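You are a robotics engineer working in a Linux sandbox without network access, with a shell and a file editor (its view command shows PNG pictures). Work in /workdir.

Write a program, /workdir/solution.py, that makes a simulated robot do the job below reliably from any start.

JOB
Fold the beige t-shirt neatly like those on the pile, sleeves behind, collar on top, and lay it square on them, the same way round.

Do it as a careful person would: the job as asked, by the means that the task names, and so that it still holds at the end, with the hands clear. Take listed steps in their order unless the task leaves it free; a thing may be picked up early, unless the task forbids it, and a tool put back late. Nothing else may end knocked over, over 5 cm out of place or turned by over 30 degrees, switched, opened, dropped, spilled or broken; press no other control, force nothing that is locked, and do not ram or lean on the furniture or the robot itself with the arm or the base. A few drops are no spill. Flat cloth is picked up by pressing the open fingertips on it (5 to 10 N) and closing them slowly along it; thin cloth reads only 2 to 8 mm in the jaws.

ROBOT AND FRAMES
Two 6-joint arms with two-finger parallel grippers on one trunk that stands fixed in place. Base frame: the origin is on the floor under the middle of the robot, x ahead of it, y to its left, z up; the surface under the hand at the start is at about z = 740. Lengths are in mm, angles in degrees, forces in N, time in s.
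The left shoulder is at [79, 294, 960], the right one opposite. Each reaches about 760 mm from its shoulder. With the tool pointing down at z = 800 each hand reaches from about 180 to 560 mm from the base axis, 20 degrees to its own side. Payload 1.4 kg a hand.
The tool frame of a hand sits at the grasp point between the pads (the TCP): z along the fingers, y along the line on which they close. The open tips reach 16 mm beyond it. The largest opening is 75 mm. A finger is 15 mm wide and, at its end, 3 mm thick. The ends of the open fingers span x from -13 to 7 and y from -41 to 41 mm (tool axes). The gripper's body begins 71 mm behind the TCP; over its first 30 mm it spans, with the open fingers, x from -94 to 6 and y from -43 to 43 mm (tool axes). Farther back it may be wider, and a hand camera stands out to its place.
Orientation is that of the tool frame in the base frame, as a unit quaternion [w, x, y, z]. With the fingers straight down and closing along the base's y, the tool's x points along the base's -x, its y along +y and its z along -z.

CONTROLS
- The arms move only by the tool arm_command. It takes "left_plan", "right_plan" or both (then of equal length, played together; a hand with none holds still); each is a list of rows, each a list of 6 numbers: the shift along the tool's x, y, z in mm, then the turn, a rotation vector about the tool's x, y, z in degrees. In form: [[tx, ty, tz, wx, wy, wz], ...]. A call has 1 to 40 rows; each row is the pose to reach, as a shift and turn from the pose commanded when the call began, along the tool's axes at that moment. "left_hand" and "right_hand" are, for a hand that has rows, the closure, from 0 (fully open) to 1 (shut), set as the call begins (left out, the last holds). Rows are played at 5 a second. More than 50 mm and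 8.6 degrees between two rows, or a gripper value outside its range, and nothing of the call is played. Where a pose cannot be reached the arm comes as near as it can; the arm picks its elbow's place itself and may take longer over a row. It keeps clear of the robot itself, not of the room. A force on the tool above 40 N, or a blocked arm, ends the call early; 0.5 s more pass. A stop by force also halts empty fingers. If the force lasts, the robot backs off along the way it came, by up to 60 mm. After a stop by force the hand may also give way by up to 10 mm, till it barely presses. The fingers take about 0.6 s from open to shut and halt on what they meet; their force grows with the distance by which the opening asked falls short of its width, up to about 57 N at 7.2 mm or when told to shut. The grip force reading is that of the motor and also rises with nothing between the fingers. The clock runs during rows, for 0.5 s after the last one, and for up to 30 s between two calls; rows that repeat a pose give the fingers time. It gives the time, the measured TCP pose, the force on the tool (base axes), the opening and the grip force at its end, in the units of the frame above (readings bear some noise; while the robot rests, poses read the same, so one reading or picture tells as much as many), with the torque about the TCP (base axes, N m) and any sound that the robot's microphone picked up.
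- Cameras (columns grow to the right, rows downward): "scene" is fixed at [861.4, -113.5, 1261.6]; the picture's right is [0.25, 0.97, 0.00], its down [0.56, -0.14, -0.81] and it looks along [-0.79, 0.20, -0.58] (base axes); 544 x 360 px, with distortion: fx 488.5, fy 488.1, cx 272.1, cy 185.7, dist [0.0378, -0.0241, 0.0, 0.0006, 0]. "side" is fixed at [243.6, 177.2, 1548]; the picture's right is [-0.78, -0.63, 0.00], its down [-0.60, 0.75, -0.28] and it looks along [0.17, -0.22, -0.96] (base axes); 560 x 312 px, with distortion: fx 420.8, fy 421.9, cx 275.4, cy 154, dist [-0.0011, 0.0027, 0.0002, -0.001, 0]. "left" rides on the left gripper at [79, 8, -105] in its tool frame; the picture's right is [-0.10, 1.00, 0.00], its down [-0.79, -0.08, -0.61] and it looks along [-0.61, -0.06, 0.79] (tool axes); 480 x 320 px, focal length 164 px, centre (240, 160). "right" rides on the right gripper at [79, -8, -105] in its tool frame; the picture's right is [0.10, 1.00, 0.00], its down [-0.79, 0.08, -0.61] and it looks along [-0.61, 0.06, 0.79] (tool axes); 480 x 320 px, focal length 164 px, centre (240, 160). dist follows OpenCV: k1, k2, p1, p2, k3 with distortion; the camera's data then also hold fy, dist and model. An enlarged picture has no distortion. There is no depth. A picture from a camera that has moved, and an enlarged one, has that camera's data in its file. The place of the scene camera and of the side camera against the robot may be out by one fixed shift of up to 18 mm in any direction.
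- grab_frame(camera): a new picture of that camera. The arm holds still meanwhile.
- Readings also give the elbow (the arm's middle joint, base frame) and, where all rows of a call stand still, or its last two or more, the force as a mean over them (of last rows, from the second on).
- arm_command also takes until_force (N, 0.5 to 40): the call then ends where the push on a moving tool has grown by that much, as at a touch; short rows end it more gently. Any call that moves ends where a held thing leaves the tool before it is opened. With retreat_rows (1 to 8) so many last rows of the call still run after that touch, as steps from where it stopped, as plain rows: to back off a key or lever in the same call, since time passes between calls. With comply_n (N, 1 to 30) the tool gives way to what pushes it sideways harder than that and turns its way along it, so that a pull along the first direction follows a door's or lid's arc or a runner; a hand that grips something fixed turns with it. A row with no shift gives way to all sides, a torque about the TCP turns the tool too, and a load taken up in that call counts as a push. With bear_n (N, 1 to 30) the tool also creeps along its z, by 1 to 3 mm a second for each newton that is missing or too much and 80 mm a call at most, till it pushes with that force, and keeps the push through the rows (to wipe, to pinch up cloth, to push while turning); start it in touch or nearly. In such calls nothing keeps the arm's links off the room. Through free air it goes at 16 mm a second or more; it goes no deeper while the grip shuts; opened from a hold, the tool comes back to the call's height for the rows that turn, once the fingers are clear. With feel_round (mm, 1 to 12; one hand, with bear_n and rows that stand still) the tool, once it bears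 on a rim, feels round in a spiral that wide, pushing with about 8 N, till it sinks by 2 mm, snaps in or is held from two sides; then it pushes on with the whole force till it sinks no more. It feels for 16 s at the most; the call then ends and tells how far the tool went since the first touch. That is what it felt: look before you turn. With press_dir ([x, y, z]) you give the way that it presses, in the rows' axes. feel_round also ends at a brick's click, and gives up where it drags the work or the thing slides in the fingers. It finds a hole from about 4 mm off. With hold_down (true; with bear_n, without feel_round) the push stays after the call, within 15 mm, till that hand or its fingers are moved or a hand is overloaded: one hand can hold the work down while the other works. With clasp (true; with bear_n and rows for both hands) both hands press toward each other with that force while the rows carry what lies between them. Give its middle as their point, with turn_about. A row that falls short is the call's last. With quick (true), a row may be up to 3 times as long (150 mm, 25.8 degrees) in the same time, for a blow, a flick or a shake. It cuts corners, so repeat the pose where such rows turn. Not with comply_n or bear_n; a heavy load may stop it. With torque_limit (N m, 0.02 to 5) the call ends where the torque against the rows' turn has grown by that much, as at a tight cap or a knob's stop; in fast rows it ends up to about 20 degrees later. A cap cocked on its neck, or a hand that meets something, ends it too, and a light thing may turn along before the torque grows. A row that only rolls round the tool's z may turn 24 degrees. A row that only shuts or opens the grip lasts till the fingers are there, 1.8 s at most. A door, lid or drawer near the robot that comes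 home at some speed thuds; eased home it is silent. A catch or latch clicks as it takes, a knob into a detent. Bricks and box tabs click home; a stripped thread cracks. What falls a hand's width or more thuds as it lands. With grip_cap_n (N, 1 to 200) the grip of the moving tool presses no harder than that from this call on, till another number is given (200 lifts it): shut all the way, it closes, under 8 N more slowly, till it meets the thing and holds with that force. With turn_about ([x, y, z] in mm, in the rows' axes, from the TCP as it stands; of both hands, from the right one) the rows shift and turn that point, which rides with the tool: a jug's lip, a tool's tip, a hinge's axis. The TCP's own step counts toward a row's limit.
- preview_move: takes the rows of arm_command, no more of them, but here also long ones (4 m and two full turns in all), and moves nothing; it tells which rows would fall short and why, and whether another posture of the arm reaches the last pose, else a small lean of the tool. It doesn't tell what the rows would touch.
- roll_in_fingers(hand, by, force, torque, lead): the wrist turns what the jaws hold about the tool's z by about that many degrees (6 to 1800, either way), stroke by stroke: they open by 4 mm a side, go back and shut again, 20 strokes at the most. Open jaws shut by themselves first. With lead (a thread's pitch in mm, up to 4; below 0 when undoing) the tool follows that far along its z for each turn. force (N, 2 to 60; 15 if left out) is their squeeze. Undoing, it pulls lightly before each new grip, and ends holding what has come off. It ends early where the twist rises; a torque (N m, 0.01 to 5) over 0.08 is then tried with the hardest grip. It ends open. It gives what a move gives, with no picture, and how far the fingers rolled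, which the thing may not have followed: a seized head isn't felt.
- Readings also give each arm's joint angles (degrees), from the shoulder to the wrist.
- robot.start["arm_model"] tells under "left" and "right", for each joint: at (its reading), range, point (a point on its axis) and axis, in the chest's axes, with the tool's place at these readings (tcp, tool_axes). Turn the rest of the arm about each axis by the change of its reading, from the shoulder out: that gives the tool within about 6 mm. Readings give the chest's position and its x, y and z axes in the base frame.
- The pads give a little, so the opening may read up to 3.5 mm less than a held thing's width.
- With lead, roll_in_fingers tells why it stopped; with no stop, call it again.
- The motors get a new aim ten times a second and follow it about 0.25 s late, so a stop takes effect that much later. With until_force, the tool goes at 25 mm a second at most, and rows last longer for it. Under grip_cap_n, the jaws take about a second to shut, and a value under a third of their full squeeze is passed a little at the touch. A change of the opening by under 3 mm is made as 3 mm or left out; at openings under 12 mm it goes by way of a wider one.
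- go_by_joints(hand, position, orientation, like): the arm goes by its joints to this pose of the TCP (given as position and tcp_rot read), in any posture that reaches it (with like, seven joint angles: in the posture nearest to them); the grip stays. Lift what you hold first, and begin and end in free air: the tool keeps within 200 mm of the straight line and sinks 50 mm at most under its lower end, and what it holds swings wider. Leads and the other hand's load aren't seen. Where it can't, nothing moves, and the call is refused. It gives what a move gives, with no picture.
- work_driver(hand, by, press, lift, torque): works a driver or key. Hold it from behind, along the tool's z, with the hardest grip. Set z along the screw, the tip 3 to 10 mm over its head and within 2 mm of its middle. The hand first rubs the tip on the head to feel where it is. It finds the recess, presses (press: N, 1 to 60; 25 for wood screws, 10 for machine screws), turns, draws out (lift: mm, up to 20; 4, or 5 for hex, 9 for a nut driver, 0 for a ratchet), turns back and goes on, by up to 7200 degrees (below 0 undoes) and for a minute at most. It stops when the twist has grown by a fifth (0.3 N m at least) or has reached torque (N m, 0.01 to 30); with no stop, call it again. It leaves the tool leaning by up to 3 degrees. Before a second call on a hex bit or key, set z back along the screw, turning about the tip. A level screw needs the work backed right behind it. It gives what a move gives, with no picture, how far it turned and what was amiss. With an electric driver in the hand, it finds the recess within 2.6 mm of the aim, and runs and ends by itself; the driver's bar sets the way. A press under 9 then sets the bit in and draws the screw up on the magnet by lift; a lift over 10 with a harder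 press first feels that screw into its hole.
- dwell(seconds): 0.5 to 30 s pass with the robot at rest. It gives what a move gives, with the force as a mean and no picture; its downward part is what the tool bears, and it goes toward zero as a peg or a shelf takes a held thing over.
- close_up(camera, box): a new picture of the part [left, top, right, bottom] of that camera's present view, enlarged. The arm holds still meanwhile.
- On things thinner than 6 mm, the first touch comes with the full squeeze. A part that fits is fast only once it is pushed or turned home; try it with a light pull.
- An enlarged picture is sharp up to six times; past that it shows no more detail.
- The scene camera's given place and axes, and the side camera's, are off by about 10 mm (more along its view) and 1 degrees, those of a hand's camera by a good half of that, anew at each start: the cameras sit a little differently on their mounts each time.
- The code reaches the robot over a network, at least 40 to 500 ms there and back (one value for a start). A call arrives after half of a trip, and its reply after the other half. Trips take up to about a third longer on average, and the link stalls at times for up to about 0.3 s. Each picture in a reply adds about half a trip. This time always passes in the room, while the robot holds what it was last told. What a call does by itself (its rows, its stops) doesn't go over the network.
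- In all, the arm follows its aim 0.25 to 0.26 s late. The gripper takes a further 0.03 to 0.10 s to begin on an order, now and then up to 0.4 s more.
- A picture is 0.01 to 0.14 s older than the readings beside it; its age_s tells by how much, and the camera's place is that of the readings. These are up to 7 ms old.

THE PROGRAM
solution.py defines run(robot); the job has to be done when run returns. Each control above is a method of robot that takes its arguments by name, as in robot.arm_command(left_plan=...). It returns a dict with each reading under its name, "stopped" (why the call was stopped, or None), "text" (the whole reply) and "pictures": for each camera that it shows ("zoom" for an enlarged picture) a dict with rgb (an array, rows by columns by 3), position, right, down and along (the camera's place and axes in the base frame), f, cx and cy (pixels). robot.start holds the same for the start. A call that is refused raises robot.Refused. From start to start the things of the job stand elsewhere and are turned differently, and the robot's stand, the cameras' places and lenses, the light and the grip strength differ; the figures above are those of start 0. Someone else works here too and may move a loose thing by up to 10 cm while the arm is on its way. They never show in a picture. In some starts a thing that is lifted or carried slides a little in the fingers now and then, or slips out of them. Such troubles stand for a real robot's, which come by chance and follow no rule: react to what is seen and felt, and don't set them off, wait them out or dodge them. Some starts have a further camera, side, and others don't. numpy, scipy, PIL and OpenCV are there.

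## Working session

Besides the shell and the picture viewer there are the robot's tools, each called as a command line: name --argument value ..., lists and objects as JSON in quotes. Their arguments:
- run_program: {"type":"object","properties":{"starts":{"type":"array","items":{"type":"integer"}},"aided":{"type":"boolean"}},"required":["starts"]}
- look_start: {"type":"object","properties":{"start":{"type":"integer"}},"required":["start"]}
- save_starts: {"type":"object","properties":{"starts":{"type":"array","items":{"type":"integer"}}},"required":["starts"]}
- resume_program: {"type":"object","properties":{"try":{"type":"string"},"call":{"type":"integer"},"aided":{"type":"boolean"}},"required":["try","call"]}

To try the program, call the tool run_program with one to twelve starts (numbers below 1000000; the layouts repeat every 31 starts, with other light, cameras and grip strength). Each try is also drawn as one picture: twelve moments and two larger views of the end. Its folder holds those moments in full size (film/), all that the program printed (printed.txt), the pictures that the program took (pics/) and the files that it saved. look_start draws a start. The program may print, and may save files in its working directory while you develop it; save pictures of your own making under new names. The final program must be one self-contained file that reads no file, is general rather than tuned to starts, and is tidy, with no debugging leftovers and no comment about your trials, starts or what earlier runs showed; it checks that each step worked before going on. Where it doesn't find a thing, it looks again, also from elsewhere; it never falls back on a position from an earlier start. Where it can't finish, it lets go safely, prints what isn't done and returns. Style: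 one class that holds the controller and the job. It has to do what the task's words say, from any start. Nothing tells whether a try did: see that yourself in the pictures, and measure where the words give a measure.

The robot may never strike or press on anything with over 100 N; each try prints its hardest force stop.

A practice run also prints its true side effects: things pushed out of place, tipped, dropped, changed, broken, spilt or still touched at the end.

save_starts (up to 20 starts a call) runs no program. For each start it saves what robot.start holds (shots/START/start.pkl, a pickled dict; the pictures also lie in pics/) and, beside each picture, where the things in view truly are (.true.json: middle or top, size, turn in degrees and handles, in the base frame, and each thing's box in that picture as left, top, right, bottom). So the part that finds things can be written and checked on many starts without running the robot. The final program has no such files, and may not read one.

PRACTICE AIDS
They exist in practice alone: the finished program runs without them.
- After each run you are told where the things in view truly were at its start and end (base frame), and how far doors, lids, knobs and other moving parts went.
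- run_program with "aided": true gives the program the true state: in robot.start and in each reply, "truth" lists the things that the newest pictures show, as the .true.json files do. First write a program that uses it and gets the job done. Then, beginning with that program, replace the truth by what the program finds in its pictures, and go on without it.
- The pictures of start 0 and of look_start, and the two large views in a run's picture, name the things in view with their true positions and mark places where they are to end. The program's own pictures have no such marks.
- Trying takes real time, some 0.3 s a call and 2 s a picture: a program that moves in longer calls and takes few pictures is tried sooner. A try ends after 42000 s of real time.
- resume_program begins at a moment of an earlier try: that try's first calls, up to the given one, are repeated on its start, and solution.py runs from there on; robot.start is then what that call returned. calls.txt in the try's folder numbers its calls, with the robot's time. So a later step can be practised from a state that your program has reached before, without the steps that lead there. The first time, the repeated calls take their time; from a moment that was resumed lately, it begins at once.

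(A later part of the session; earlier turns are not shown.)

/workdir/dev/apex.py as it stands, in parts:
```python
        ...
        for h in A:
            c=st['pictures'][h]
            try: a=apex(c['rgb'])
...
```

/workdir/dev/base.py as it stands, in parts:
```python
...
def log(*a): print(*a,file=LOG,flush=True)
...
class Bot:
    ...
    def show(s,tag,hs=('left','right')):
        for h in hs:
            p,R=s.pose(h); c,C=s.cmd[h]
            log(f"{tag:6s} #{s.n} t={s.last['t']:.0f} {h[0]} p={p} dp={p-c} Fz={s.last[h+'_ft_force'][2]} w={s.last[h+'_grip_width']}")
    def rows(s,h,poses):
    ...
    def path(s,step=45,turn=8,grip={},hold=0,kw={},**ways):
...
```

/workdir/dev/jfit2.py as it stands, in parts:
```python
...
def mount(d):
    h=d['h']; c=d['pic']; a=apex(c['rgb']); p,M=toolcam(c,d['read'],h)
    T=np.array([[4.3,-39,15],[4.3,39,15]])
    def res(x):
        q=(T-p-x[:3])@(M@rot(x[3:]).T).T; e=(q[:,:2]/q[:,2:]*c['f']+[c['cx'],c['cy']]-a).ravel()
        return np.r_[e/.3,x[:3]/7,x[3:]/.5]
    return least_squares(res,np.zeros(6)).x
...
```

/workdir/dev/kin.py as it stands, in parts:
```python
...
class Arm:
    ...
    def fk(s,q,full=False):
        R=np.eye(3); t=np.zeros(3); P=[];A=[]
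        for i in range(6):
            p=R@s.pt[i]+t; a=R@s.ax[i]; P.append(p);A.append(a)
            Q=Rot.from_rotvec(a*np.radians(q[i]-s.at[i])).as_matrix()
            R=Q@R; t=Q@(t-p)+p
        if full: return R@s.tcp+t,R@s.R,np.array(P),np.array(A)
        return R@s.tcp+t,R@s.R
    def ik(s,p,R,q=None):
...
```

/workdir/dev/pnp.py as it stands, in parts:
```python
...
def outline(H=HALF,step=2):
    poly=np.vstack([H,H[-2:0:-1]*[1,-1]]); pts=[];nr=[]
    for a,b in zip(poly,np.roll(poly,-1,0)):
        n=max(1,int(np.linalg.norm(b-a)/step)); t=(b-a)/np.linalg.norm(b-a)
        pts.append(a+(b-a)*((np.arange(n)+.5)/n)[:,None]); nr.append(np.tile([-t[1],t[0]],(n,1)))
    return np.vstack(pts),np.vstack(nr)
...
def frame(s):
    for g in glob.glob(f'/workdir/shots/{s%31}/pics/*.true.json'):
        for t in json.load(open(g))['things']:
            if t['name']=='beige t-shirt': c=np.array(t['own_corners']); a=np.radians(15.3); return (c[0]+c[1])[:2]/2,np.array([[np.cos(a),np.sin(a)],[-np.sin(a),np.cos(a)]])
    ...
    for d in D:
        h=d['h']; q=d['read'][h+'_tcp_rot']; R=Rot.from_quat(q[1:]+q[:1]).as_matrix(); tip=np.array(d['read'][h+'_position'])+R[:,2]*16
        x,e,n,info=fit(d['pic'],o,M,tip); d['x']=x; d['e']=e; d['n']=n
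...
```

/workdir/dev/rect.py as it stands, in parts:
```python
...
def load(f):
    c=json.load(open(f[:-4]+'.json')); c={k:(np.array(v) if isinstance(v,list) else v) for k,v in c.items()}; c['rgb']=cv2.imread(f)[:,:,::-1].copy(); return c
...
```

View /workdir/dev/a.png

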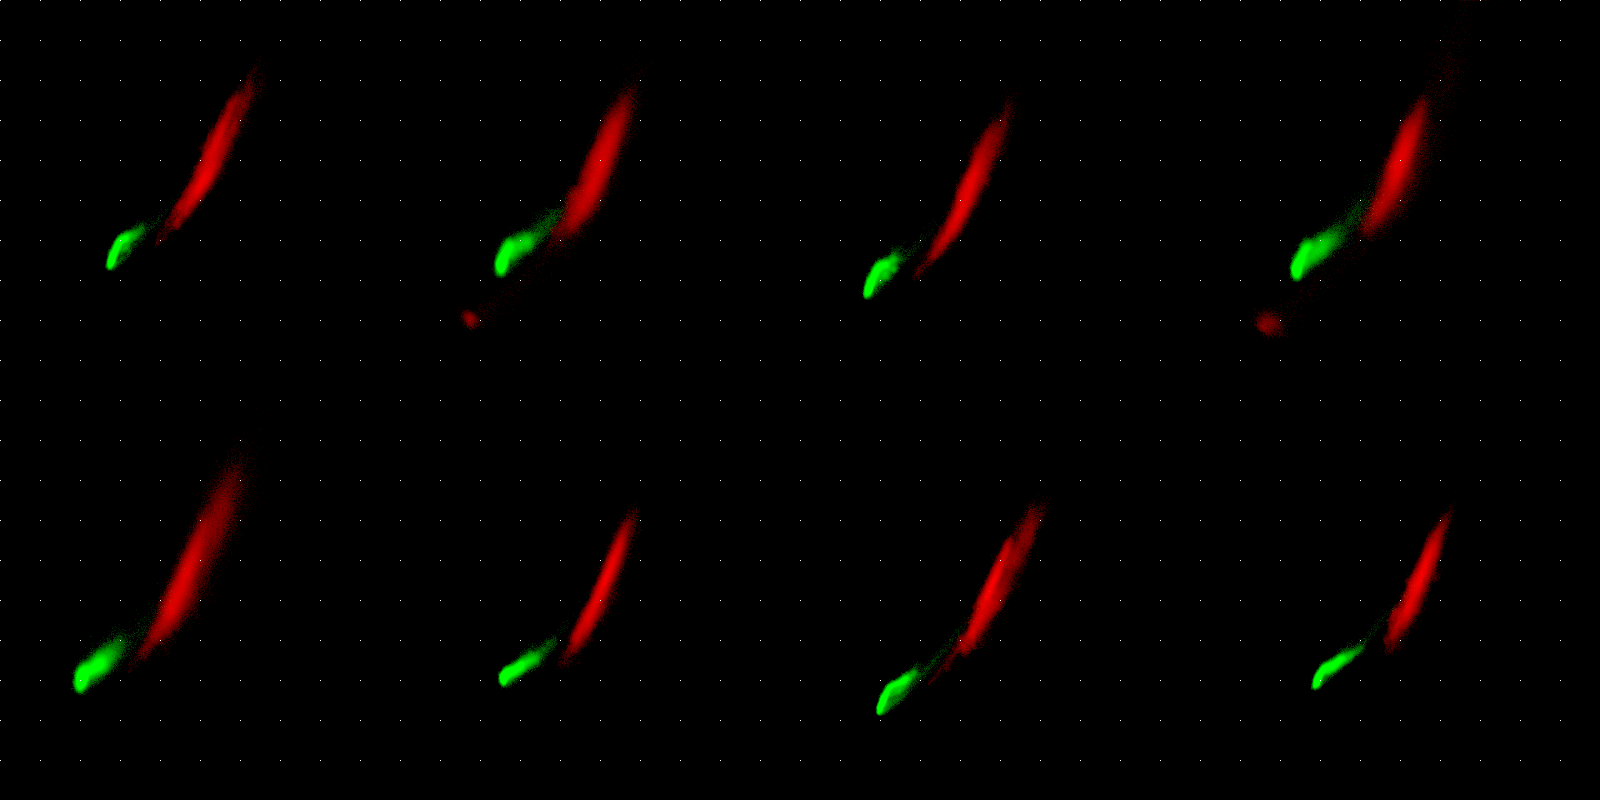

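```bash
cd /workdir && cat > dev/t.py <<'E'
import sys,pickle; sys.path.insert(0,'/workdir/dev')
import numpy as np
from kin import Arm
np.set_printoptions(precision=2,suppress=True,linewidth=200)
K=[0,1,3,4,5,6]
for s in (9,4,12,16):
    st,D=pickle.load(open(f'/workdir/dev/cal{s}.pkl','rb'))
    for h in ('right','left'):
        arm=Arm(st['arm_model'][h],np.array(st['chest position'])); DQ=[];T=[]
        for d in D:
            if d['h']!=h: continue
            q=np.array(d['read'][h+'_joint angles'])[K]; p,R=d['cmd']; qc,e=arm.ik(p-R[:,2]*16,R,q)
            x,M,P,A=arm.fk(q,True); J=np.vstack([np.cross(A,x-P).T/1000,A.T]); t=J.T@np.r_[d['read'][h+'_ft_force'],d['read'][h+'_wrist_torque']]
            DQ.append(q-qc); T.append(t)
        DQ=np.array(DQ);T=np.array(T)
        print(s,h,'|dq|',np.median(np.abs(DQ),0),'K',(T*DQ).sum(0)/(DQ*DQ).sum(0)*57.3,'corr',np.array([np.corrcoef(T[:,i],DQ[:,i])[0,1] for i in range(6)]))
print(np.c_[DQ,T])
E
python3 dev/t.py
```

```text
9 right |dq| [0.23 0.76 0.58 0.41 0.4  0.32] K [  9.42 -18.97  68.8  -71.65  -2.66   9.  ] corr [ 0.32 -0.3   0.67 -0.49 -0.2   0.3 ]
9 left |dq| [0.2  0.97 0.76 0.45 0.25 0.42] K [  1.09 -24.17  66.51 -80.02   8.01   9.48] corr [ 0.03 -0.51  0.73 -0.73  0.21  0.4 ]
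4 right |dq| [0.24 0.79 0.83 0.58 0.45 0.45] K [ 18.21 -18.16  48.72 -37.82  -1.03   8.28] corr [ 0.35 -0.43  0.66 -0.41 -0.07  0.47]
4 left |dq| [0.23 0.89 0.36 0.22 0.45 0.4 ] K [ -4.41 -32.35  71.   -52.47   3.72   6.61] corr [-0.08 -0.54  0.39 -0.23  0.01  0.26]
12 right |dq| [0.27 0.6  0.42 0.47 0.4  0.42] K [ 20.24  -9.78  36.42 -39.76   2.96   3.63] corr [ 0.4  -0.14  0.34 -0.41  0.19  0.18]
12 left |dq| [0.2  0.81 0.53 0.41 0.41 0.47] K [ 12.85 -38.96 119.18 -76.28   0.35   6.45] corr [ 0.32 -0.63  0.82 -0.46  0.05  0.28]
16 right |dq| [0.21 1.06 0.52 0.46 0.45 0.46] K [ 43.83 -19.82  85.6   -2.57  -0.4    7.22] corr [ 0.34 -0.35  0.7  -0.04  0.06  0.44]
16 left |dq| [0.23 1.01 0.74 0.62 0.25 0.4 ] K [ 0.34  2.2   8.87 -3.43  9.72 12.42] corr [ 0.09  0.    0.15 -0.04  0.42  0.51]
[[-0.43 -0.61  0.33 -0.41 -0.21 -0.51 -0.14  0.15  0.24  0.1   0.1  -0.12]
 [-0.51 -1.13  1.26 -0.61 -0.2   0.21  0.25  0.84  2.23  1.96 -0.   -0.  ]
 [ 0.17 -2.03  3.36 -1.99  0.37  0.78  0.29 -0.78 -1.31 -1.16 -0.04 -0.01]
 [ 0.13 -0.6   0.73 -0.42 -0.4   0.75  0.24  1.56  2.66  2.54 -0.25  0.43]
 [ 0.26 -1.11  0.76 -0.62 -0.1  -0.33  0.   -0.33  0.09  0.36 -0.05 -0.07]
 [-0.28  1.14 -0.65  1.   -0.46 -0.25  0.09 -0.89 -2.62 -2.07 -0.08  0.08]
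 [ 0.09 -1.15  1.36 -0.85 -0.31 -0.2   0.42 -1.79 -2.58 -2.19 -0.16  0.18]
 [-0.13 -1.49  0.58  0.04 -0.05  0.34  0.41 -1.23 -1.68 -1.16 -0.11  0.15]
 [-0.21  1.61 -1.48  0.26  0.59 -0.29  0.16  0.4   0.76  0.55  0.11 -0.16]
 [-0.25  0.62 -0.25  0.54  0.09  0.37 -0.25 -0.31 -1.84 -1.52  0.26 -0.17]
 [-0.26 -0.88 -0.74  1.02  0.09 -0.44 -0.17 -0.7  -0.38  0.24  0.17 -0.04]
 [ 0.44  0.7  -0.22  0.53  0.09 -0.44 -0.   -0.37 -1.37 -0.91 -0.03  0.04]
 [ 0.31 -0.88  1.2  -1.1   0.2   0.73 -0.12  0.94  1.96  1.18 -0.18  0.26]
 [-0.19 -0.85  0.59 -0.96 -0.69 -0.62  0.01 -0.05  0.22  0.25 -0.09  0.01]
 [ 0.02 -0.91  0.79  0.63  0.4  -0.26  0.12  1.29  2.69  2.52  0.14 -0.45]
 [-0.02  1.3  -0.7  -0.49  0.29  0.5  -0.04 -0.7  -1.7  -1.31 -0.1   0.21]]
```

```bash
cd /workdir && cat > dev/core.py <<'E'
"""Folds a t-shirt that lies back up on the table and lays it on the pile beside it."""
import cv2
import numpy as np
from scipy.optimize import least_squares
from scipy.spatial.transform import Rotation

HANDS = ("right", "left")
SIDE = {"right": -1, "left": 1}
X, Y, Z = np.eye(3)
TABLE = 740.0

# The arm: link lengths in mm, joint stiffness in N mm / rad, places in the tool frame.
UPPER_ARM, FOREARM, WRIST_DROP, SHOULDER_OUT, FOREARM_BEND = 264.0, 252.2, 74.0, 20.0, 13.8
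STIFFNESS = np.array([95, 95, 95, 15, 15, 15]) * 1e3
TIP = np.array([-3.0, 0.0, 16.0])
WRIST = np.array([-44.0, 0.0, -166.0])
FINGER_POINTS = np.array([[4.3, -39.0, 15.0], [4.3, 39.0, 15.0]])
OPEN = 75.0

# Half of the flat shirt's outline: u runs from the hem to the collar, v to the left.
OUTLINE = np.array([(0, 0), (0, 166.3), (261, 166.2), (246, 203.5), (340, 261.3), (376.3, 203),
                    (405.7, 147), (420.7, 108), (436.8, 67.2), (448.5, 53.2), (437.6, 33),
                    (433.9, 16), (433.7, 0)], float)
CLOTH, WOOD = 1, -1


def turn(axis, degrees=1.0):
    return cv2.Rodrigues(np.radians(np.asarray(axis, float) * degrees))[0]


def turn_between(a, b):
    """The rotation vector, in degrees and base axes, that takes orientation a to b."""
    return np.degrees(Rotation.from_matrix(b @ a.T).as_rotvec())


def blend(a, b, share):
    return a[0] + (b[0] - a[0]) * share, turn(turn_between(a[1], b[1]), share) @ a[1]


def unit(vector):
    return vector / np.linalg.norm(vector)


def tool(yaw, tilt=0.0, lean=0.0):
    """Fingers down, turned by yaw, tilted about the closing line and leaned along it."""
    return turn(Z, yaw) @ turn(X, lean) @ turn(-Y, tilt) @ np.diag([-1.0, 1.0, -1.0])


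def place(frame, u, v, height=0.0):
    """The base-frame point at (u, v) of a frame (x, y, yaw) on the table."""
    return np.array([frame[0], frame[1], TABLE]) + turn(Z, frame[2]) @ [u, v, height]


def local(frame, points):
    """The (u, v) of base-frame points in a frame on the table."""
    return (np.asarray(points)[..., :2] - frame[:2]) @ turn(Z, frame[2])[:2, :2]


def outline_gap(points):
    """How far (u, v) points lie outside the flat shirt's outline."""
    edge = np.diff(OUTLINE, axis=0)
    offset = np.c_[points[:, 0], np.abs(points[:, 1])][:, None] - OUTLINE[:-1]
    along = np.clip((offset * edge).sum(2) / (edge * edge).sum(1), 0, 1)
    distance = np.linalg.norm(offset - along[..., None] * edge, axis=2)
    rows, nearest = np.arange(len(points)), distance.argmin(1)
    offset, edge = offset[rows, nearest], edge[nearest]
    return distance[rows, nearest] * np.sign(edge[:, 0] * offset[:, 1] - edge[:, 1] * offset[:, 0])


class ShirtFolder:
    def __init__(self, robot):
        self.robot = robot
        self.reading = robot.start
        chest = np.array(robot.start["chest position"], float)
        self.base = {h: chest + np.array(robot.start["arm_model"][h]["point"][0]) * [1, 1, 0] for h in HANDS}
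        self.sent = {h: self.read_pose(h) for h in HANDS}
        self.error = {h: np.zeros(11) for h in HANDS}
        self.stated_mount = {}
        for hand in HANDS:
            tip, axes = self.sent[hand]
            position, rows = self.camera_of(robot.start["pictures"][hand])
            self.stated_mount[hand] = axes.T @ (position - tip), rows @ axes
        self.mount = dict(self.stated_mount)
        self.colours = {}
        self.shirt = None

    # The arms' geometry. A pose is (middle of the fingertips, tool axes).

    def read_pose(self, hand):
        w, x, y, z = self.reading[hand + "_tcp_rot"]
        axes = Rotation.from_quat([x, y, z, w]).as_matrix()
        return np.array(self.reading[hand + "_position"]) + axes @ TIP, axes

    def linkage(self, hand, pose):
        """Each joint's point and axis for a pose, and whether the joints' ranges allow it."""
        tip, axes = pose
        base, fingers = self.base[hand], axes[:, 2]
        wrist = tip + axes @ (WRIST - TIP)
        out = unit((wrist - base) * [1, 1, 0])
        across = np.array([-out[1], out[0], 0.0])
        pitch = np.arctan2(-fingers[2], fingers @ out)
        drop = np.cos(pitch) * out - np.sin(pitch) * Z
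        hinge = np.sin(pitch) * out + np.cos(pitch) * Z
        shoulder, knuckle = base + SHOULDER_OUT * out, wrist - WRIST_DROP * drop
        span = knuckle - shoulder
        length = np.linalg.norm(span)
        rise = np.arccos(np.clip((length ** 2 + UPPER_ARM ** 2 - FOREARM ** 2) / (2 * length * UPPER_ARM), -1, 1))
        elbow = shoulder + turn(across, -np.degrees(rise)) @ span * UPPER_ARM / length
        forearm = knuckle - elbow
        bend = np.degrees(pitch - np.arctan2(-forearm[2], forearm @ out)) - FOREARM_BEND
        roll = np.degrees(np.arctan2(-axes[:, 1] @ hinge, -axes[:, 0] @ hinge))
        allowed = 130 < length < 508 and abs(bend) < 85 and abs(roll) < 115
        return (np.array([base, shoulder, elbow, knuckle, wrist, wrist]),
                np.array([Z, across, across, across, hinge, fingers]), allowed)

    def bent(self, hand, pose, angles):
        """The pose after turning each joint by a few degrees."""
        tip, axes = pose
        points, directions, _ = self.linkage(hand, pose)
        for point, direction, angle in list(zip(points, directions, angles))[::-1]:
            rotation = turn(direction, angle)
            tip, axes = point + rotation @ (tip - point), rotation @ axes
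        return tip, axes

    def actual(self, hand, pose):
        """Where the hand truly is when the motors read this pose."""
        error = self.error[hand]
        angles = error[:6].copy()
        angles[1:3] += error[9:] * (np.linalg.norm((pose[0] - self.base[hand])[:2]) - 450) / 200
        tip, axes = self.bent(hand, pose, angles)
        return tip + error[6:9], axes

    def nominal(self, hand, pose, ease=True):
        """The pose to ask of the motors; with ease the tool is tilted as far as the reach needs."""
        tip, axes = pose
        for _ in range(3):
            true_tip, true_axes = self.actual(hand, (tip, axes))
            tip, axes = tip + pose[0] - true_tip, pose[1] @ true_axes.T @ axes
            if ease:
                axes = self.eased(hand, (tip, axes))[1]
        return tip, axes

    def eased(self, hand, pose):
        _, directions, allowed = self.linkage(hand, pose)
        if not allowed:
            for angle in np.outer(np.arange(1.5, 80, 1.5), [-1, 1]).ravel():
                tilted = pose[0], turn(directions[1], angle) @ pose[1]
                if self.linkage(hand, tilted)[2]:
                    return tilted
        return pose

    def reaches(self, hand, pose):
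        return self.linkage(hand, self.nominal(hand, pose, ease=False))[2]

    def steepest(self, hand, tip, yaw, lean=0.0, least=0):
        """The most upright tool that reaches a point with some room to spare, or None."""
        for tilt in range(least, 52, 2):
            axes = tool(yaw, tilt, lean)
            if all(self.reaches(hand, (tip + rise * Z, axes)) for rise in (-12, 25)):
                return axes
        return None

    def pressed(self, hand, pose, force):
        """The command under which the soft joints press down at a pose with that force."""
        points, directions, _ = self.linkage(hand, pose)
        torque = np.cross(directions, pose[0] - points) @ (-force * Z)
        return self.bent(hand, pose, np.degrees(torque / STIFFNESS))

    def pose(self, hand):
        return self.actual(hand, self.read_pose(hand))

    def aim(self, hand):
        return self.actual(hand, self.sent[hand])

    def opening(self, hand):
        return self.reading[hand + "_grip_width"]

    # Motion

    def command(self, **arguments):
        self.reading = self.robot.arm_command(**arguments)

    def rows_along(self, ways, step, swing):
        """Cuts the hands' ways into equal numbers of poses no more than step and swing apart."""
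        rows = {h: [self.sent[h]] for h in ways}
        for goals in zip(*ways.values()):
            legs = {h: (rows[h][-1], goal) for h, goal in zip(ways, goals)}
            count = int(np.ceil(max(max(np.linalg.norm(b[0] - a[0]) / step, 1,
                                        np.linalg.norm(turn_between(a[1], b[1])) / swing) for a, b in legs.values())))
            for hand, (a, b) in legs.items():
                rows[hand] += [self.eased(hand, blend(a, b, (k + 1) / count)) for k in range(count)]
        return {h: rows[h][1:] for h in ways}

    def play(self, ways, step=44.0, opening=None, hold=0, **options):
        """Plays ways of motor poses; tells whether they were played to the end."""
        poses = self.rows_along(self.rows_along(ways, step, 7.9), 46.0, 8.4)
        poses = {h: way + way[-1:] * hold for h, way in poses.items()}
        for first in range(0, len(next(iter(poses.values()))), 40):
            arguments = dict(options)
            for hand, way in poses.items():
                tip, axes = self.sent[hand]
                arguments[hand + "_plan"] = [
                    np.r_[axes.T @ (p - r @ TIP - tip) + TIP, axes.T @ turn_between(axes, r)].tolist()
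                    for p, r in way[first:first + 40]]
                if opening is not None:
                    arguments[hand + "_hand"] = 1 - opening / OPEN
            self.command(**arguments)
            for hand, way in poses.items():
                self.sent[hand] = way[first:first + 40][-1]
            astray = [h for h in ways if np.linalg.norm(self.sent[h][0] - self.read_pose(h)[0]) > 70]
            if self.reading["stopped"] or astray or "as far as" in self.reading["text"]:
                self.sent.update({h: self.read_pose(h) for h in ways})
                return False
        return True

    def follow(self, ways, **options):
        return self.play({h: [self.nominal(h, pose) for pose in way] for h, way in ways.items()}, **options)

    def go(self, goals, **options):
        return self.follow({h: [pose] for h, pose in goals.items()}, **options)

    def grip(self, hands, opening, hold=1):
        return self.play({h: [self.sent[h]] for h in hands}, opening=opening, hold=hold)

    # Pictures

    @staticmethod
    def camera_of(picture):
        return np.array(picture["position"], float), np.array([picture[k] for k in ("right", "down", "along")], float)

    @staticmethod
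    def tint(rgb):
        """Redness, which tells wood from cloth in glare and in shadow, and brightness."""
        level = np.log(cv2.GaussianBlur(rgb.astype(np.float32), (0, 0), 0.8) + 2)
        return level @ np.float32([1, -1.25, 0.25]), np.exp(level[..., 1])

    @staticmethod
    def pixels(view, points):
        """Where points given in the camera's axes show in a picture."""
        depth = np.where(points[..., 2:] > 1, points[..., 2:], np.nan)
        return np.nan_to_num(points[..., :2] / depth * view["f"] + [view["cx"], view["cy"]], nan=-1e4)

    def view_of(self, hand, picture):
        position, rows = self.camera_of(picture)
        offset, mount_rows = self.stated_mount[hand]
        axes = Rotation.from_matrix(rows.T @ mount_rows).as_matrix()
        return dict(picture, hand=hand, pose=(position - axes @ offset, axes), opening=self.opening(hand))

    def snap(self, hand):
        return self.view_of(hand, self.robot.grab_frame(camera=hand)["pictures"][hand])

    def camera(self, view):
        tip, axes = self.actual(view["hand"], view["pose"])
        offset, rows = self.mount[view["hand"]]
        return tip + axes @ offset, rows @ axes.T

    def clear_of_gripper(self, view):
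        """The part of a picture that the gripper does not hide."""
        offset, rows = self.mount[view["hand"]]
        tips = FINGER_POINTS * [1, (view["opening"] + 3) / (OPEN + 3), 1] - TIP
        a, b = self.pixels(view, (tips - offset) @ rows.T)
        grid = np.dstack(np.meshgrid(*map(np.arange, view["rgb"].shape[1::-1]))) - (a + b) / 2
        along = unit(rows[:2, 1])
        aside, below = np.abs(grid @ along) - np.linalg.norm(b - a) / 2, grid @ [-along[1], along[0]]
        return (below < -6) | ((aside < -9) & (below < 45)) | (aside > 1.25 * below + 12)

    def learn_colours(self, view):
        """Splits the bright part of a view of shirt and table into its two tints."""
        tint, light = self.tint(view["rgb"])
        usable = self.clear_of_gripper(view)
        usable[:, :70] = usable[:, -70:] = False
        usable &= light > 0.4 * np.percentile(light[usable], 90)
        tint, light = tint[usable], light[usable]
        split = np.percentile(tint, [10, 90]).mean()
        for _ in range(8):
            split = 0.5 * np.median(tint[tint < split]) + 0.5 * np.median(tint[tint >= split])
        self.colours[view["hand"]] = split, np.median(light[tint < split])

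    def labels(self, view):
        if "labels" not in view:
            split, bright = self.colours[view["hand"]]
            tint, light = self.tint(view["rgb"])
            cloth = ((tint < split) & (light > 0.42 * bright)).astype(np.uint8)
            cloth = cv2.morphologyEx(cloth, cv2.MORPH_OPEN, np.ones((3, 3), np.uint8)) > 0
            wood = (tint >= split) & (light > 0.2 * bright)
            view["labels"] = (CLOTH * cloth + WOOD * wood) * self.clear_of_gripper(view)
        return view["labels"]

    def edge_rays(self, view):
        """Rays, in the camera's axes, to places where cloth borders on wood."""
        if "rays" not in view:
            labels, found = np.pad(self.labels(view), 4), []
            for dy, dx in ((0, 1), (1, 0), (0, -1), (-1, 0)):
                def ahead(count):
                    return np.roll(labels, (-count * dy, -count * dx), (0, 1))
                y, x = np.nonzero((labels == CLOTH) & (ahead(1) != CLOTH) & (ahead(2) == WOOD)
                                  & (ahead(4) == WOOD) & (ahead(-3) == CLOTH))
                found.append(np.c_[x + dx / 2, y + dy / 2] - 3.5)
            spots = np.vstack(found)[::2]
            view["rays"] = np.c_[(spots - [view["cx"], view["cy"]]) / view["f"], np.ones(len(spots))]
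        return view["rays"]

    def edge_points(self, view, height=2.0):
        """The cloth's edge on a level plane, and how many pixels a millimetre there is worth."""
        position, rows = self.camera(view)
        rays = self.edge_rays(view) @ rows
        rays /= np.linalg.norm(rays, axis=1, keepdims=True)
        slope = np.maximum(-rays[:, 2], 1e-3)
        distance = (position[2] - TABLE - height) / slope
        return position + rays * distance[:, None], view["f"] * np.sqrt(slope) / distance

    def top_view(self, views, frame, us, vs, height=2.0):
        """Cloth (above 0), wood (below 0) and unseen (0) on a grid; nearer and steeper views count more."""
        grid = place(frame, 0, 0, height) + np.dstack(np.meshgrid(us, vs, indexing="ij")) @ turn(Z, frame[2]).T[:2]
        total, weights = np.zeros(grid.shape[:2]), np.full(grid.shape[:2], 1e-9)
        for view in views:
            position, rows = self.camera(view)
            spots = np.float32(self.pixels(view, (grid - position) @ rows.T) - 0.5)
            seen = cv2.remap(np.float32(self.labels(view)), spots[..., 0], spots[..., 1], cv2.INTER_LINEAR)
            distance = np.linalg.norm(grid - position, axis=2)
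            weight = ((position[2] - TABLE - height) / distance) ** 4 * (300 / distance) ** 2
            total += seen * weight
            weights += np.abs(seen) * weight
        return total / weights

    # Finding the shirt, and the errors of the arms and cameras against it

    def learn_mount(self, view):
        """Corrects the camera's place on the hand by the two open fingertips that it shows."""
        scale, corner = 4, np.array([150, 105])
        patch = cv2.resize(np.float32(view["rgb"][105:185, 150:330, 0]), None, fx=scale, fy=scale,
                           interpolation=cv2.INTER_CUBIC)
        dark, tips = np.percentile(patch, 5), []
        for index, half in enumerate(np.hsplit(patch, 2)):
            limit = dark + 0.4 * (np.percentile(half, 60) - dark)
            for _ in range(2):
                parts = cv2.connectedComponents(np.uint8(half < limit))[1]
                y, x = np.nonzero(parts == np.bincount(parts[-1], parts[-1] > 0).argmax())
                top = y < y.min() + 2 * scale
                if y.min() < 4 * scale:
                    return None
                above = half[y.min() - 4 * scale:y.min() - 2 * scale, x[top].min():x[top].max() + 1]
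                limit = (dark + np.median(above)) / 2
            tips.append(corner + (np.array([x[top].mean() + index * half.shape[1], y[top].mean()]) + 0.5) / scale)
        offset, rows = self.stated_mount[view["hand"]]

        def misfit(change):
            seen = self.pixels(view, (FINGER_POINTS - TIP - offset - change[:3]) @ turn(change[3:]) @ rows.T)
            return np.r_[(seen - tips).ravel() / 0.3, change[:3] / 7, change[3:] / 0.5]
        return least_squares(misfit, np.zeros(6)).x

    def search_shirt(self, views, yaws):
        """The frame in which the flat outline best covers what the views show."""
        cell, size = 6.0, 130
        seen = np.float32(self.top_view(views, np.zeros(3), np.arange(-200, 1100, cell), np.arange(-800, 800, cell)))
        grid = (np.dstack(np.meshgrid(np.arange(size), np.arange(size), indexing="ij")) - size / 2) * cell
        best = (-np.inf, None)
        for yaw in yaws:
            gap = outline_gap(local(np.array([0, 0, yaw]), grid.reshape(-1, 2)) + [220, 0]).reshape(size, size)
            score = cv2.matchTemplate(seen, np.float32((gap < 0) - 1.0 * ((gap > 0) & (gap < 50))), cv2.TM_CCORR)
            middle = (np.array(np.unravel_index(score.argmax(), score.shape)) + size / 2) * cell + [-200, -800]
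            if score.max() > best[0]:
                best = score.max(), np.r_[place(np.r_[middle, yaw], -220, 0)[:2], yaw]
        return best[1]

    def outline_misfit(self, view, frame):
        points, worth = self.edge_points(view)
        return outline_gap(local(frame, points)) * worth

    def fit_errors(self, views):
        """Fits the shirt's frame and both arms' joint errors to the outline in all views."""
        spread = np.array([1, 3, 3, 4, 2.5, 4, 8, 8, 8, 0.5, 0.5])
        state = np.r_[self.error["right"], self.error["left"], self.shirt]
        prior = np.r_[1 / spread, 1 / spread, np.zeros(3)]

        def misfit(values):
            self.error = {"right": values[:11], "left": values[11:22]}
            return np.concatenate([self.outline_misfit(view, values[22:]) for view in views])
        for width in (12, 8, 5, 3, 2, 1.5, 1, 1):
            now = misfit(state)
            weight = 0.4 / (1 + (now / width) ** 2) / np.sqrt(width)
            slopes = np.array([misfit(state + 0.01 * step) - now for step in np.eye(len(state))]).T / 0.01
            weight[np.abs(slopes).max(1) > 100] = 0
            state = state - np.linalg.lstsq(np.vstack([slopes * weight[:, None], np.diag(prior)]),
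                                            np.r_[now * weight, state * prior], rcond=None)[0]
        misfit(state)
        self.shirt = state[22:]
E
cat > dev/t.py <<'E'
import sys,pickle,time; sys.path.insert(0,'/workdir/dev')
from core import *
import pnp
np.set_printoptions(precision=1,suppress=True,linewidth=200)
class Rb: pass
for s in (9,4,12,16):
    st,D=pickle.load(open(f'/workdir/dev/cal{s}.pkl','rb')); r=Rb(); r.start=st; b=ShirtFolder(r); t0=time.time()
    V=[b.view_of(d['h'],d['pic']) for d in D]
    for k in (0,16): b.learn_colours(V[k])
    for h,k in (('right',0),('left',16)):
        m=np.median([x for x in (b.learn_mount(V[k+i]) for i in (0,1,8,15)) if x is not None],0); o,R=b.stated_mount[h]; b.mount[h]=(o+m[:3],R@turn(m[3:]).T)
    b.shirt=b.search_shirt([V[0],V[16]],range(-180,180,6)); print(s,b.colours,b.shirt,pnp.frame(s)[0],time.time()-t0)
    use=[0,1,12]; b.fit_errors([V[i+k] for i in use for k in(0,16)]); print(b.shirt,b.error)
    use=[0,1,3,4,7,8,10,12]; b.fit_errors([V[i+k] for i in use for k in(0,16)]); print(b.shirt,b.error,time.time()-t0)
    for k in (0,16):
        out=[]
        for i in range(16):
            v=V[i+k]; e=b.outline_misfit(v,b.shirt); p,w=b.edge_points(v); m=np.abs(e)<8
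            out.append(('*' if i in use else '')+'%.1f/%.1f'%(np.median(np.abs(e[m])),np.median(np.abs(e/w)[m])))
        print(' '.join(out))
    if s==9:
        cv2.imwrite('dev/a.png',np.vstack([np.hstack([(V[i+k]['rgb'][:,:,::-1]//2+np.uint8(np.dstack([0*b.labels(V[i+k]),(b.labels(V[i+k])>0)*100,(b.labels(V[i+k])<0)*100]))) for i in (0,3,10)]) for k in (0,16)]))
E
python3 dev/t.py
```

```text
9 {'right': (np.float32(0.21097031), np.float32(147.01712)), 'left': (np.float32(0.1808602), np.float32(154.08005))} [244.8 -52.   18. ] [235. -43.] 1.2268846035003662
[217.4 -52.3  14.5] {'right': array([-0.4,  0.8, -1.1,  6.9, -2.5, -2.9,  8.3, -0.8, -5.1,  0.3,  0.5]), 'left': array([-1. ,  1. , -0.4,  1.2, -0.1,  3.1, -8.3,  0.8, -1.4,  0.1,  0.4])}
[223.8 -40.7  15.6] {'right': array([-0.2,  3.2, -3.2,  5.8, -2.9, -3.1, -0.3,  7.4,  3.9, -0.5,  0.7]), 'left': array([ 0.4, -2.7,  4.6, -0.2,  0.8,  3.3,  0.3, -7.4, -4.8,  0.5,  0.2])} 4.415337562561035
*0.3/0.8 *0.7/2.1 2.5/6.0 *0.9/2.5 *2.9/6.3 2.2/6.4 3.5/10.0 *0.3/0.7 *0.5/1.1 1.0/3.4 *3.6/7.8 2.0/4.0 *1.2/3.1 0.9/2.4 1.8/4.6 0.6/1.7
*0.4/1.1 *1.0/2.9 1.0/2.7 *0.3/0.7 *0.3/0.8 3.4/4.3 1.5/4.2 *0.4/1.0 *0.4/0.9 1.0/3.8 *0.2/0.4 1.2/3.1 *0.6/1.4 0.6/1.4 1.5/4.2 1.0/2.7
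4 {'right': (np.float32(0.12363401), np.float32(164.19812)), 'left': (np.float32(0.17957953), np.float32(160.03857))} [ 244.8 -118.    18. ] [ 235.  -113.5] 1.0059595108032227
[ 217.8 -114.    14.8] {'right': array([ 0.6, -0.8,  0.5,  4.3, -1.4, -1.7,  6.7,  1.8, -7.1,  0.2,  0. ]), 'left': array([-1.7, -0.1, -0.2,  1.1,  1.7,  4.2, -6.7, -1.8, -4.6,  0.2,  0.4])}
[ 227.5 -113.7   15.5] {'right': array([-0.2,  0.1,  0.8,  3.2, -2. , -2.7,  4.4,  9.6,  0.3, -0.5,  1. ]), 'left': array([-0.4, -1.5,  2.8, -0.8,  2. ,  4.6, -4.4, -9.6, -1.8, -0. ,  0.8])} 4.076281309127808
*0.3/0.9 *0.2/0.6 0.5/1.5 *0.3/0.7 *1.1/2.2 1.0/1.6 2.3/6.4 *0.3/0.7 *0.6/1.3 0.2/0.6 *1.3/2.9 0.4/1.1 *2.0/6.0 1.9/5.4 1.3/3.1 0.5/1.3
*0.3/0.7 *0.4/1.1 0.2/0.6 *0.3/0.6 *0.3/0.6 2.0/2.5 0.3/0.7 *0.3/0.7 *0.2/0.4 0.5/1.5 *0.3/0.6 1.0/2.4 *0.3/0.9 0.6/1.5 0.4/1.1 0.4/1.3
12 {'right': (np.float32(0.14898378), np.float32(146.99945)), 'left': (np.float32(0.19782624), np.float32(142.98248))} [274.8 -10.   18. ] [271.   -7.5] 0.9693605899810791
[255.5  -6.2  16. ] {'right': array([ 0.6, -0.2, -0.2,  2.5,  0.2,  3.9, -0.5, -1.2, -4.1,  0.3,  0.3]), 'left': array([-0.5,  0.2, -0.3,  4.5,  0.9,  2.5,  0.5,  1.2, -5. ,  0.1,  0.7])}
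[256.6  -5.4  15.6] {'right': array([-0.1, -1.9,  3.3,  0.6,  0.3,  3.7,  0.1,  4.1, -1.9, -0.3,  1. ]), 'left': array([ 0.2,  0.2,  2.8,  1.3,  1.2,  3.1, -0.1, -3.6, 10.1, -0.3,  0.5])} 4.06118631362915
*0.3/1.0 *0.3/0.8 0.4/1.1 *0.4/0.8 *0.4/1.0 0.6/1.2 1.1/3.1 *0.6/1.5 *0.4/1.1 0.3/0.8 *0.2/0.3 0.4/0.9 *0.3/0.9 0.3/0.9 0.3/0.8 0.3/1.0
*0.5/1.6 *0.8/2.6 0.6/1.8 *0.3/1.1 *1.5/4.3 3.0/3.8 2.9/8.2 *0.3/0.9 *0.3/0.8 0.5/1.5 *0.4/0.8 0.3/0.8 *0.7/1.8 0.5/1.3 1.3/3.1 1.0/2.8
16 {'right': (np.float32(0.17006592), np.float32(125.2364)), 'left': (np.float32(0.23615062), np.float32(164.2838))} [298.8  20.   18. ] [306.   27.5] 1.036198377609253
[299.2  32.6  15.7] {'right': array([-0. , -0.5,  0.4, -0.4,  1. ,  4.4, -4.3,  1.5, -2.8,  0.5,  0.2]), 'left': array([ 0.7, -1.1,  0.3,  2.1, -0.6,  1.7,  4.3, -1.5, -5.5,  0.3,  0.2])}
[299.7  30.8  15.6] {'right': array([-0.3, -2. ,  3.1, -1.6,  1.1,  4.3, -2. ,  3.8, -2.2, -0.1,  0.9]), 'left': array([ 0.9, -2.1,  4.6, -1.6, -0.6,  1.6,  2. , -3.6,  4. ,  0.2,  0.5])} 4.210150718688965
*0.3/0.7 *0.2/0.7 0.3/0.9 *0.7/1.7 *0.6/2.0 0.5/1.0 0.9/2.5 *0.9/2.6 *1.1/2.3 0.4/1.0 *0.2/0.4 0.8/1.7 *0.4/1.3 0.2/0.6 0.3/0.9 0.7/2.4
*0.3/0.8 *0.4/1.3 0.5/1.3 *0.8/1.7 *0.6/1.2 1.1/1.4 0.7/1.9 *0.4/0.9 *0.6/1.5 0.6/2.1 *0.2/0.5 0.3/0.7 *0.8/1.9 0.6/1.5 1.0/2.5 0.3/1.1
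```

View /workdir/dev/a.png

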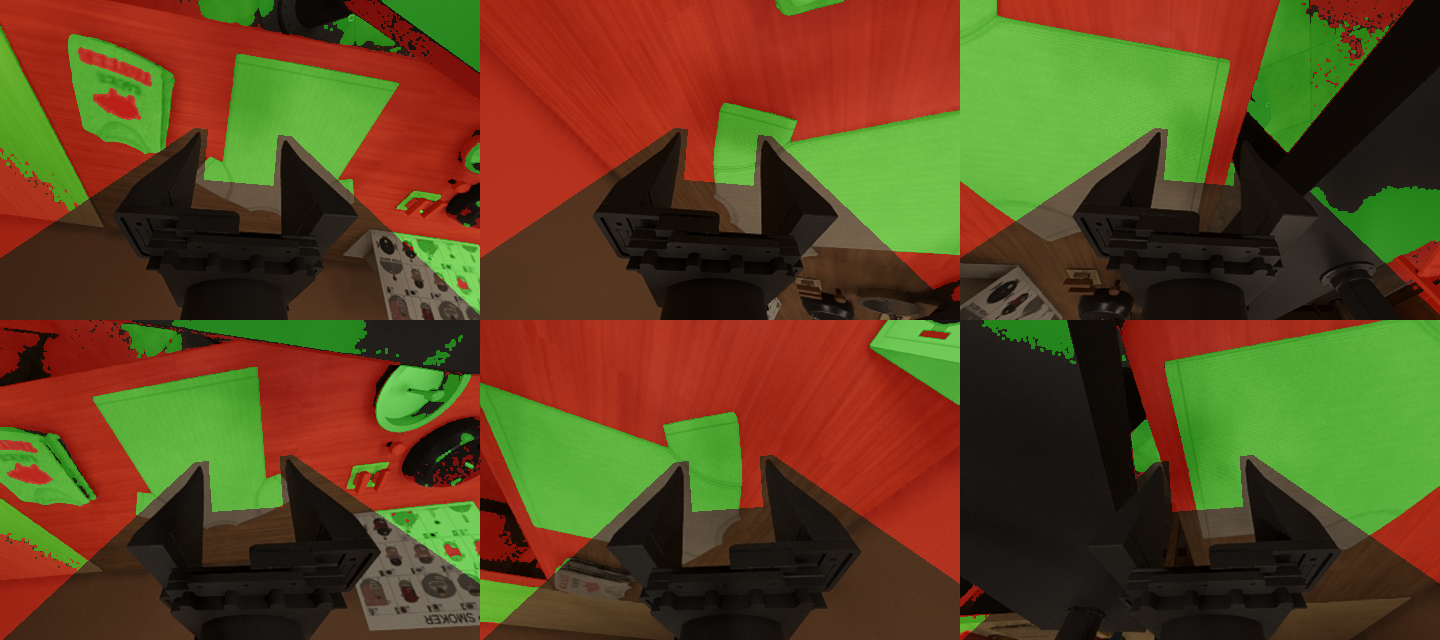

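```bash
cd /workdir && sed -i 's/use=\[0,1,3,4,7,8,10,12\]; b.fit_errors(\[V\[i+k\] for i in use for k in(0,16)\]);/use=[0,1,3,4,7,8,10,12]; [b.fit_errors([V[i+k] for i in use for k in(0,16)]) for _ in range(3)];/' dev/t.py && python3 dev/t.py | grep -v "^\[.*right" | cut -c1-200; python3 - <<'E'
import sys,pickle; sys.path.insert(0,'/workdir/dev')
import numpy as np
np.set_printoptions(precision=1,suppress=True,linewidth=200)
OUT=pickle.load(open('/workdir/dev/views.pkl','rb'))
for k in ((9,'right'),(4,'right'),(12,'left')):
    print(k)
    for v in OUT[k]:
        dq=np.linalg.solve(v['J'],v['x']); r=v['tip'][:2]-[60,-300 if k[1]=='right' else 300]; a=r/np.linalg.norm(r); n=np.array([-a[1],a[0]])
        x=v['x']; print(v['q'].round().astype(int),np.sign(v['sg']).astype(int),'r %d z %d'%(np.linalg.norm(r),v['tip'][2]),'d rad/tan/z',np.r_[x[:2]@a,x[:2]@n,x[2]],'rot rad/tan/z',np.r_[x[3:5]@a,x[3:5]@n,x[5]])
E
```

```text
9 {'right': (np.float32(0.21097031), np.float32(147.01712)), 'left': (np.float32(0.1808602), np.float32(154.08005))} [244.8 -52.   18. ] [235. -43.] 1.089766025543213
*0.3/1.0 *0.5/1.3 1.7/4.1 *0.7/1.8 *1.8/2.9 1.6/3.1 2.9/8.6 *0.3/0.7 *0.8/1.8 1.0/3.0 *1.6/5.6 2.9/5.5 *1.6/3.9 1.2/3.3 2.1/5.3 0.5/1.6
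*0.4/1.1 *1.0/2.9 0.9/2.7 *0.3/0.7 *0.3/0.8 3.4/4.3 1.5/4.2 *0.4/1.1 *0.4/1.0 1.0/3.8 *0.2/0.4 1.2/3.1 *0.6/1.4 0.6/1.4 1.5/4.2 0.9/2.8
4 {'right': (np.float32(0.12363401), np.float32(164.19812)), 'left': (np.float32(0.17957953), np.float32(160.03857))} [ 244.8 -118.    18. ] [ 235.  -113.5] 1.0215370655059814
*0.3/0.9 *0.2/0.5 0.5/1.4 *0.3/0.7 *1.0/2.1 0.9/1.6 2.2/6.3 *0.3/0.7 *0.5/1.2 0.2/0.6 *1.5/3.2 0.4/1.1 *2.1/6.1 2.0/5.5 1.3/3.2 0.4/1.3
*0.3/0.7 *0.4/1.1 0.2/0.6 *0.3/0.6 *0.3/0.6 2.0/2.5 0.3/0.7 *0.3/0.7 *0.2/0.4 0.5/1.5 *0.3/0.6 1.0/2.4 *0.3/0.9 0.6/1.5 0.4/1.1 0.4/1.3
12 {'right': (np.float32(0.14898378), np.float32(146.99945)), 'left': (np.float32(0.19782624), np.float32(142.98248))} [274.8 -10.   18. ] [271.   -7.5] 0.9598801136016846
*0.3/1.0 *0.3/0.9 0.4/1.1 *0.4/0.8 *0.4/1.0 0.6/1.2 1.1/3.1 *0.6/1.5 *0.4/1.1 0.3/0.8 *0.2/0.3 0.4/0.9 *0.3/0.9 0.3/0.9 0.3/0.8 0.3/1.0
*0.5/1.5 *0.8/2.6 0.6/1.8 *0.3/1.1 *1.5/4.3 3.0/3.8 2.9/8.2 *0.4/0.9 *0.3/0.8 0.5/1.5 *0.4/0.8 0.3/0.8 *0.7/1.8 0.5/1.3 1.3/3.1 1.0/2.8
16 {'right': (np.float32(0.17006592), np.float32(125.2364)), 'left': (np.float32(0.23615062), np.float32(164.2838))} [298.8  20.   18. ] [306.   27.5] 0.9662330150604248
*0.3/0.7 *0.2/0.7 0.3/0.9 *0.7/1.7 *0.6/2.0 0.5/1.0 0.9/2.5 *0.9/2.6 *1.1/2.3 0.4/1.0 *0.2/0.4 0.8/1.7 *0.4/1.3 0.2/0.6 0.3/0.9 0.7/2.4
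*0.3/0.8 *0.4/1.3 0.5/1.3 *0.8/1.7 *0.6/1.2 1.1/1.4 0.7/1.9 *0.4/0.9 *0.6/1.5 0.6/2.1 *0.2/0.5 0.3/0.7 *0.8/1.9 0.6/1.5 1.0/2.5 0.3/1.1
(9, 'right')
[28 16 82 81 89 13] [0 0 0 0 0 0] r 307 z 982 d rad/tan/z [ -2.4 -15.2  -0.2] rot rad/tan/z [-2.3  5.1  2.9]
[36 33 54 82 90  1] [ 1  1 -1  1  1 -1] r 412 z 994 d rad/tan/z [ -7.8 -15.7  -5.8] rot rad/tan/z [-3.5  5.7  1.9]
[ 26  48  40  77  84 -38] [-1  1 -1 -1 -1 -1] r 491 z 946 d rad/tan/z [-12.5 -17.6 -10.7] rot rad/tan/z [-3.9  6.1  1. ]
[ 16  60  39  61  90 -60] [-1  1 -1 -1  1 -1] r 567 z 863 d rad/tan/z [-17.6 -20.6  -7.5] rot rad/tan/z [-4.6  6.4  0.2]
[12 60 43 54 90 -4] [-1 -1  1 -1  1  1] r 563 z 847 d rad/tan/z [-17.3 -16.8 -11.2] rot rad/tan/z [-3.3  8.5  0.9]
[37 52 41 55 97 20] [ 1 -1  1  1  1  1] r 576 z 926 d rad/tan/z [-15.1 -19.7 -19.9] rot rad/tan/z [-3.8  6.9 -0.1]
[39 54 58 26 93  3] [ 1  1  1 -1 -1 -1] r 619 z 853 d rad/tan/z [-11.6 -16.3 -17.9] rot rad/tan/z [-5.   6.2 -1.4]
[41 34 67 79 90 55] [ 1 -1  1  1 -1  1] r 396 z 934 d rad/tan/z [ -7.7 -14.7  -4. ] rot rad/tan/z [-2.4  5.6  3.3]
[ 46  12  93  76  90 -59] [ 1 -1  1 -1  1 -1] r 301 z 958 d rad/tan/z [  0.8 -19.3   0.9] rot rad/tan/z [-4.3  4.8  2.9]
[ 48  13 118  48  90 -57] [ 1  1  1 -1  0  1] r 287 z 845 d rad/tan/z [ -2.1 -21.7  -0.9] rot rad/tan/z [-4.9  4.2  2.9]
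[ 25  14 118  48  90   9] [-1  1  1 -1  0  1] r 259 z 839 d rad/tan/z [ -3.  -12.2   4.3] rot rad/tan/z [-2.9  5.6  3.3]
[ 22  27  67  82  90 -64] [-1  1 -1  1  0 -1] r 387 z 982 d rad/tan/z [ 3.3 -8.7 -1.8] rot rad/tan/z [-3.6  4.6  3.1]
[ 27  28  67  83 102 -58] [ 1  1 -1  1  1  1] r 388 z 984 d rad/tan/z [ 3.4 -8.2  1.7] rot rad/tan/z [-4.9  4.9  2.9]
[49 40 56 82 90 33] [ 1  1 -1 -1 -1  1] r 414 z 942 d rad/tan/z [-10.9 -21.5  -2.7] rot rad/tan/z [-2.8  5.8  2.9]
[32 22 66 84 91  7] [-1 -1  1  1  1 -1] r 355 z 1015 d rad/tan/z [ -4.3 -13.9  -3.9] rot rad/tan/z [-3.2  5.6  2.7]
(4, 'right')
[17 10 90 79 90  2] [0 0 0 0 0 0] r 278 z 978 d rad/tan/z [-0.3 -5.5  0.1] rot rad/tan/z [-1.7  3.3  2.5]
[27 28 63 83 90 -7] [ 1  1 -1  1  1 -1] r 376 z 992 d rad/tan/z [-3.4 -3.8 -3.6] rot rad/tan/z [-2.6  3.4  2.1]
[ 18  48  40  83  83 -46] [-1  1 -1  1 -1 -1] r 469 z 944 d rad/tan/z [-4.7 -3.6 -6.7] rot rad/tan/z [-2.4  3.6  1.9]
[  9  59  40  64  90 -66] [-1  1  1 -1  1 -1] r 555 z 864 d rad/tan/z [-7.7 -3.8 -2.6] rot rad/tan/z [-3.   3.9  1.5]
[  5  60  38  59  90 -10] [-1  1 -1 -1  1  1] r 560 z 868 d rad/tan/z [-8.3 -4.  -5.9] rot rad/tan/z [-2.5  5.9  1.8]
[30 52 36 67 94 14] [ 1 -1 -1  1  1  1] r 539 z 935 d rad/tan/z [-10.   -7.1 -12.4] rot rad/tan/z [-2.9  4.3  1.1]
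[32 46 77 18 89 -2] [ 1 -1  1 -1 -1 -1] r 574 z 837 d rad/tan/z [ -5.8  -3.  -15.3] rot rad/tan/z [-4.3  3.8 -0.6]
[33 24 82 74 91 47] [ 1 -1  1  1  1  1] r 350 z 935 d rad/tan/z [-3.9 -5.5 -2.8] rot rad/tan/z [-1.7  4.   2.9]
[ 36   1 104  75  90 -69] [ 1 -1  1  1 -1 -1] r 263 z 958 d rad/tan/z [ 2.5 -6.3 -1.3] rot rad/tan/z [-2.6  2.9  2.7]
[ 37   3 129  46  90 -68] [ 1  1  1 -1  0  1] r 247 z 845 d rad/tan/z [ -7.  -10.  -23.5] rot rad/tan/z [-2.4 -0.4  2.3]
[ 12   8 125  46  90  -4] [-1  1 -1 -1 -1  1] r 235 z 839 d rad/tan/z [-1.2 -2.6  2.8] rot rad/tan/z [-2.2  3.3  2.7]
[ 12  23  73  82  90 -73] [-1  1 -1  1  1 -1] r 373 z 982 d rad/tan/z [ 3.3  0.3 -1.4] rot rad/tan/z [-2.1  3.   2.8]
[ 18  26  72  82 103 -67] [ 1  1 -1  1  1  1] r 374 z 981 d rad/tan/z [ 3.8 -3.1  0.1] rot rad/tan/z [-2.   3.1  2.8]
[42 30 71 79 91 26] [ 1  1 -1 -1 -1  1] r 365 z 942 d rad/tan/z [ -5.5 -11.7  -1.5] rot rad/tan/z [-1.9  4.1  2.8]
[22 15 75 83 90 -3] [-1 -1  1  1 -1 -1] r 321 z 1014 d rad/tan/z [-1.5 -2.6 -2.2] rot rad/tan/z [-2.6  3.7  2.5]
(12, 'left')
[30 11 88 80 90 46] [0 0 0 0 0 0] r 295 z 981 d rad/tan/z [-0.9  9.3 -2.5] rot rad/tan/z [ 0.5  4.  -3.7]
[30 29 60 81 90 25] [-1  1 -1  1  1 -1] r 398 z 992 d rad/tan/z [-3.1  6.1 -5. ] rot rad/tan/z [ 1.3  4.4 -3.5]
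[ 17  38  57  75  87 -17] [-1  1 -1 -1 -1 -1] r 434 z 943 d rad/tan/z [-1.   2.8 -4.7] rot rad/tan/z [ 1.7  4.3 -3.4]
[  2  58  41  80  89 -42] [-1  1 -1  1  1 -1] r 466 z 865 d rad/tan/z [-4.6 -2.6 -5.6] rot rad/tan/z [ 0.9  3.9 -3.5]
[-1 42 87 33 94 13] [ 1 -1  1 -1  1  1] r 464 z 792 d rad/tan/z [-4.4  0.5 -4.1] rot rad/tan/z [ 0.9  5.7 -3.1]
[ 26  51  44  61 103  39] [ 1  1 -1  1  1  1] r 549 z 920 d rad/tan/z [ -5.4   2.6 -13.4] rot rad/tan/z [ 2.3  5.4 -2.8]
[ 29  52  62  28 105  20] [ 1  1  1 -1  1 -1] r 602 z 853 d rad/tan/z [ -4.2   2.8 -13.4] rot rad/tan/z [ 4.   5.4 -0.8]
[36 35 65 80 90 81] [ 1 -1  1  1 -1  1] r 419 z 933 d rad/tan/z [-5.9  9.7 -7.2] rot rad/tan/z [ 0.7  4.2 -3.4]
[ 47  19  84  78  90 -27] [ 1 -1  1 -1 -1 -1] r 316 z 957 d rad/tan/z [-0.8 11.8 -2.5] rot rad/tan/z [ 2.1  4.5 -3.2]
[ 51  22 107  51  90 -24] [ 1  1  1 -1  0  1] r 310 z 843 d rad/tan/z [-5.2 16.3  0. ] rot rad/tan/z [ 2.1  4.5 -3.4]
[ 32   9 125  47  90  47] [-1 -1  1 -1  1  1] r 247 z 838 d rad/tan/z [-5.8  9.   1. ] rot rad/tan/z [ 0.6  4.6 -3.9]
[ 19  16  82  81  90 -35] [-1  1 -1  1  1 -1] r 311 z 981 d rad/tan/z [ 4.6  4.  -1. ] rot rad/tan/z [ 1.4  3.8 -3.6]
[ 22  18  81  82  97 -32] [ 1  1 -1  1  1  1] r 311 z 980 d rad/tan/z [ 5.5  7.3 -0.6] rot rad/tan/z [ 1.2  4.1 -3.4]
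[41 45 46 82 90 56] [ 1  1 -1 -1 -1  1] r 458 z 944 d rad/tan/z [-8.8 10.2 -7.9] rot rad/tan/z [ 1.3  4.5 -3.5]
[29 17 73 83 90 35] [-1 -1  1  1  0 -1] r 338 z 1015 d rad/tan/z [-3.8  7.  -5. ] rot rad/tan/z [ 1.1  4.3 -3.6]
```

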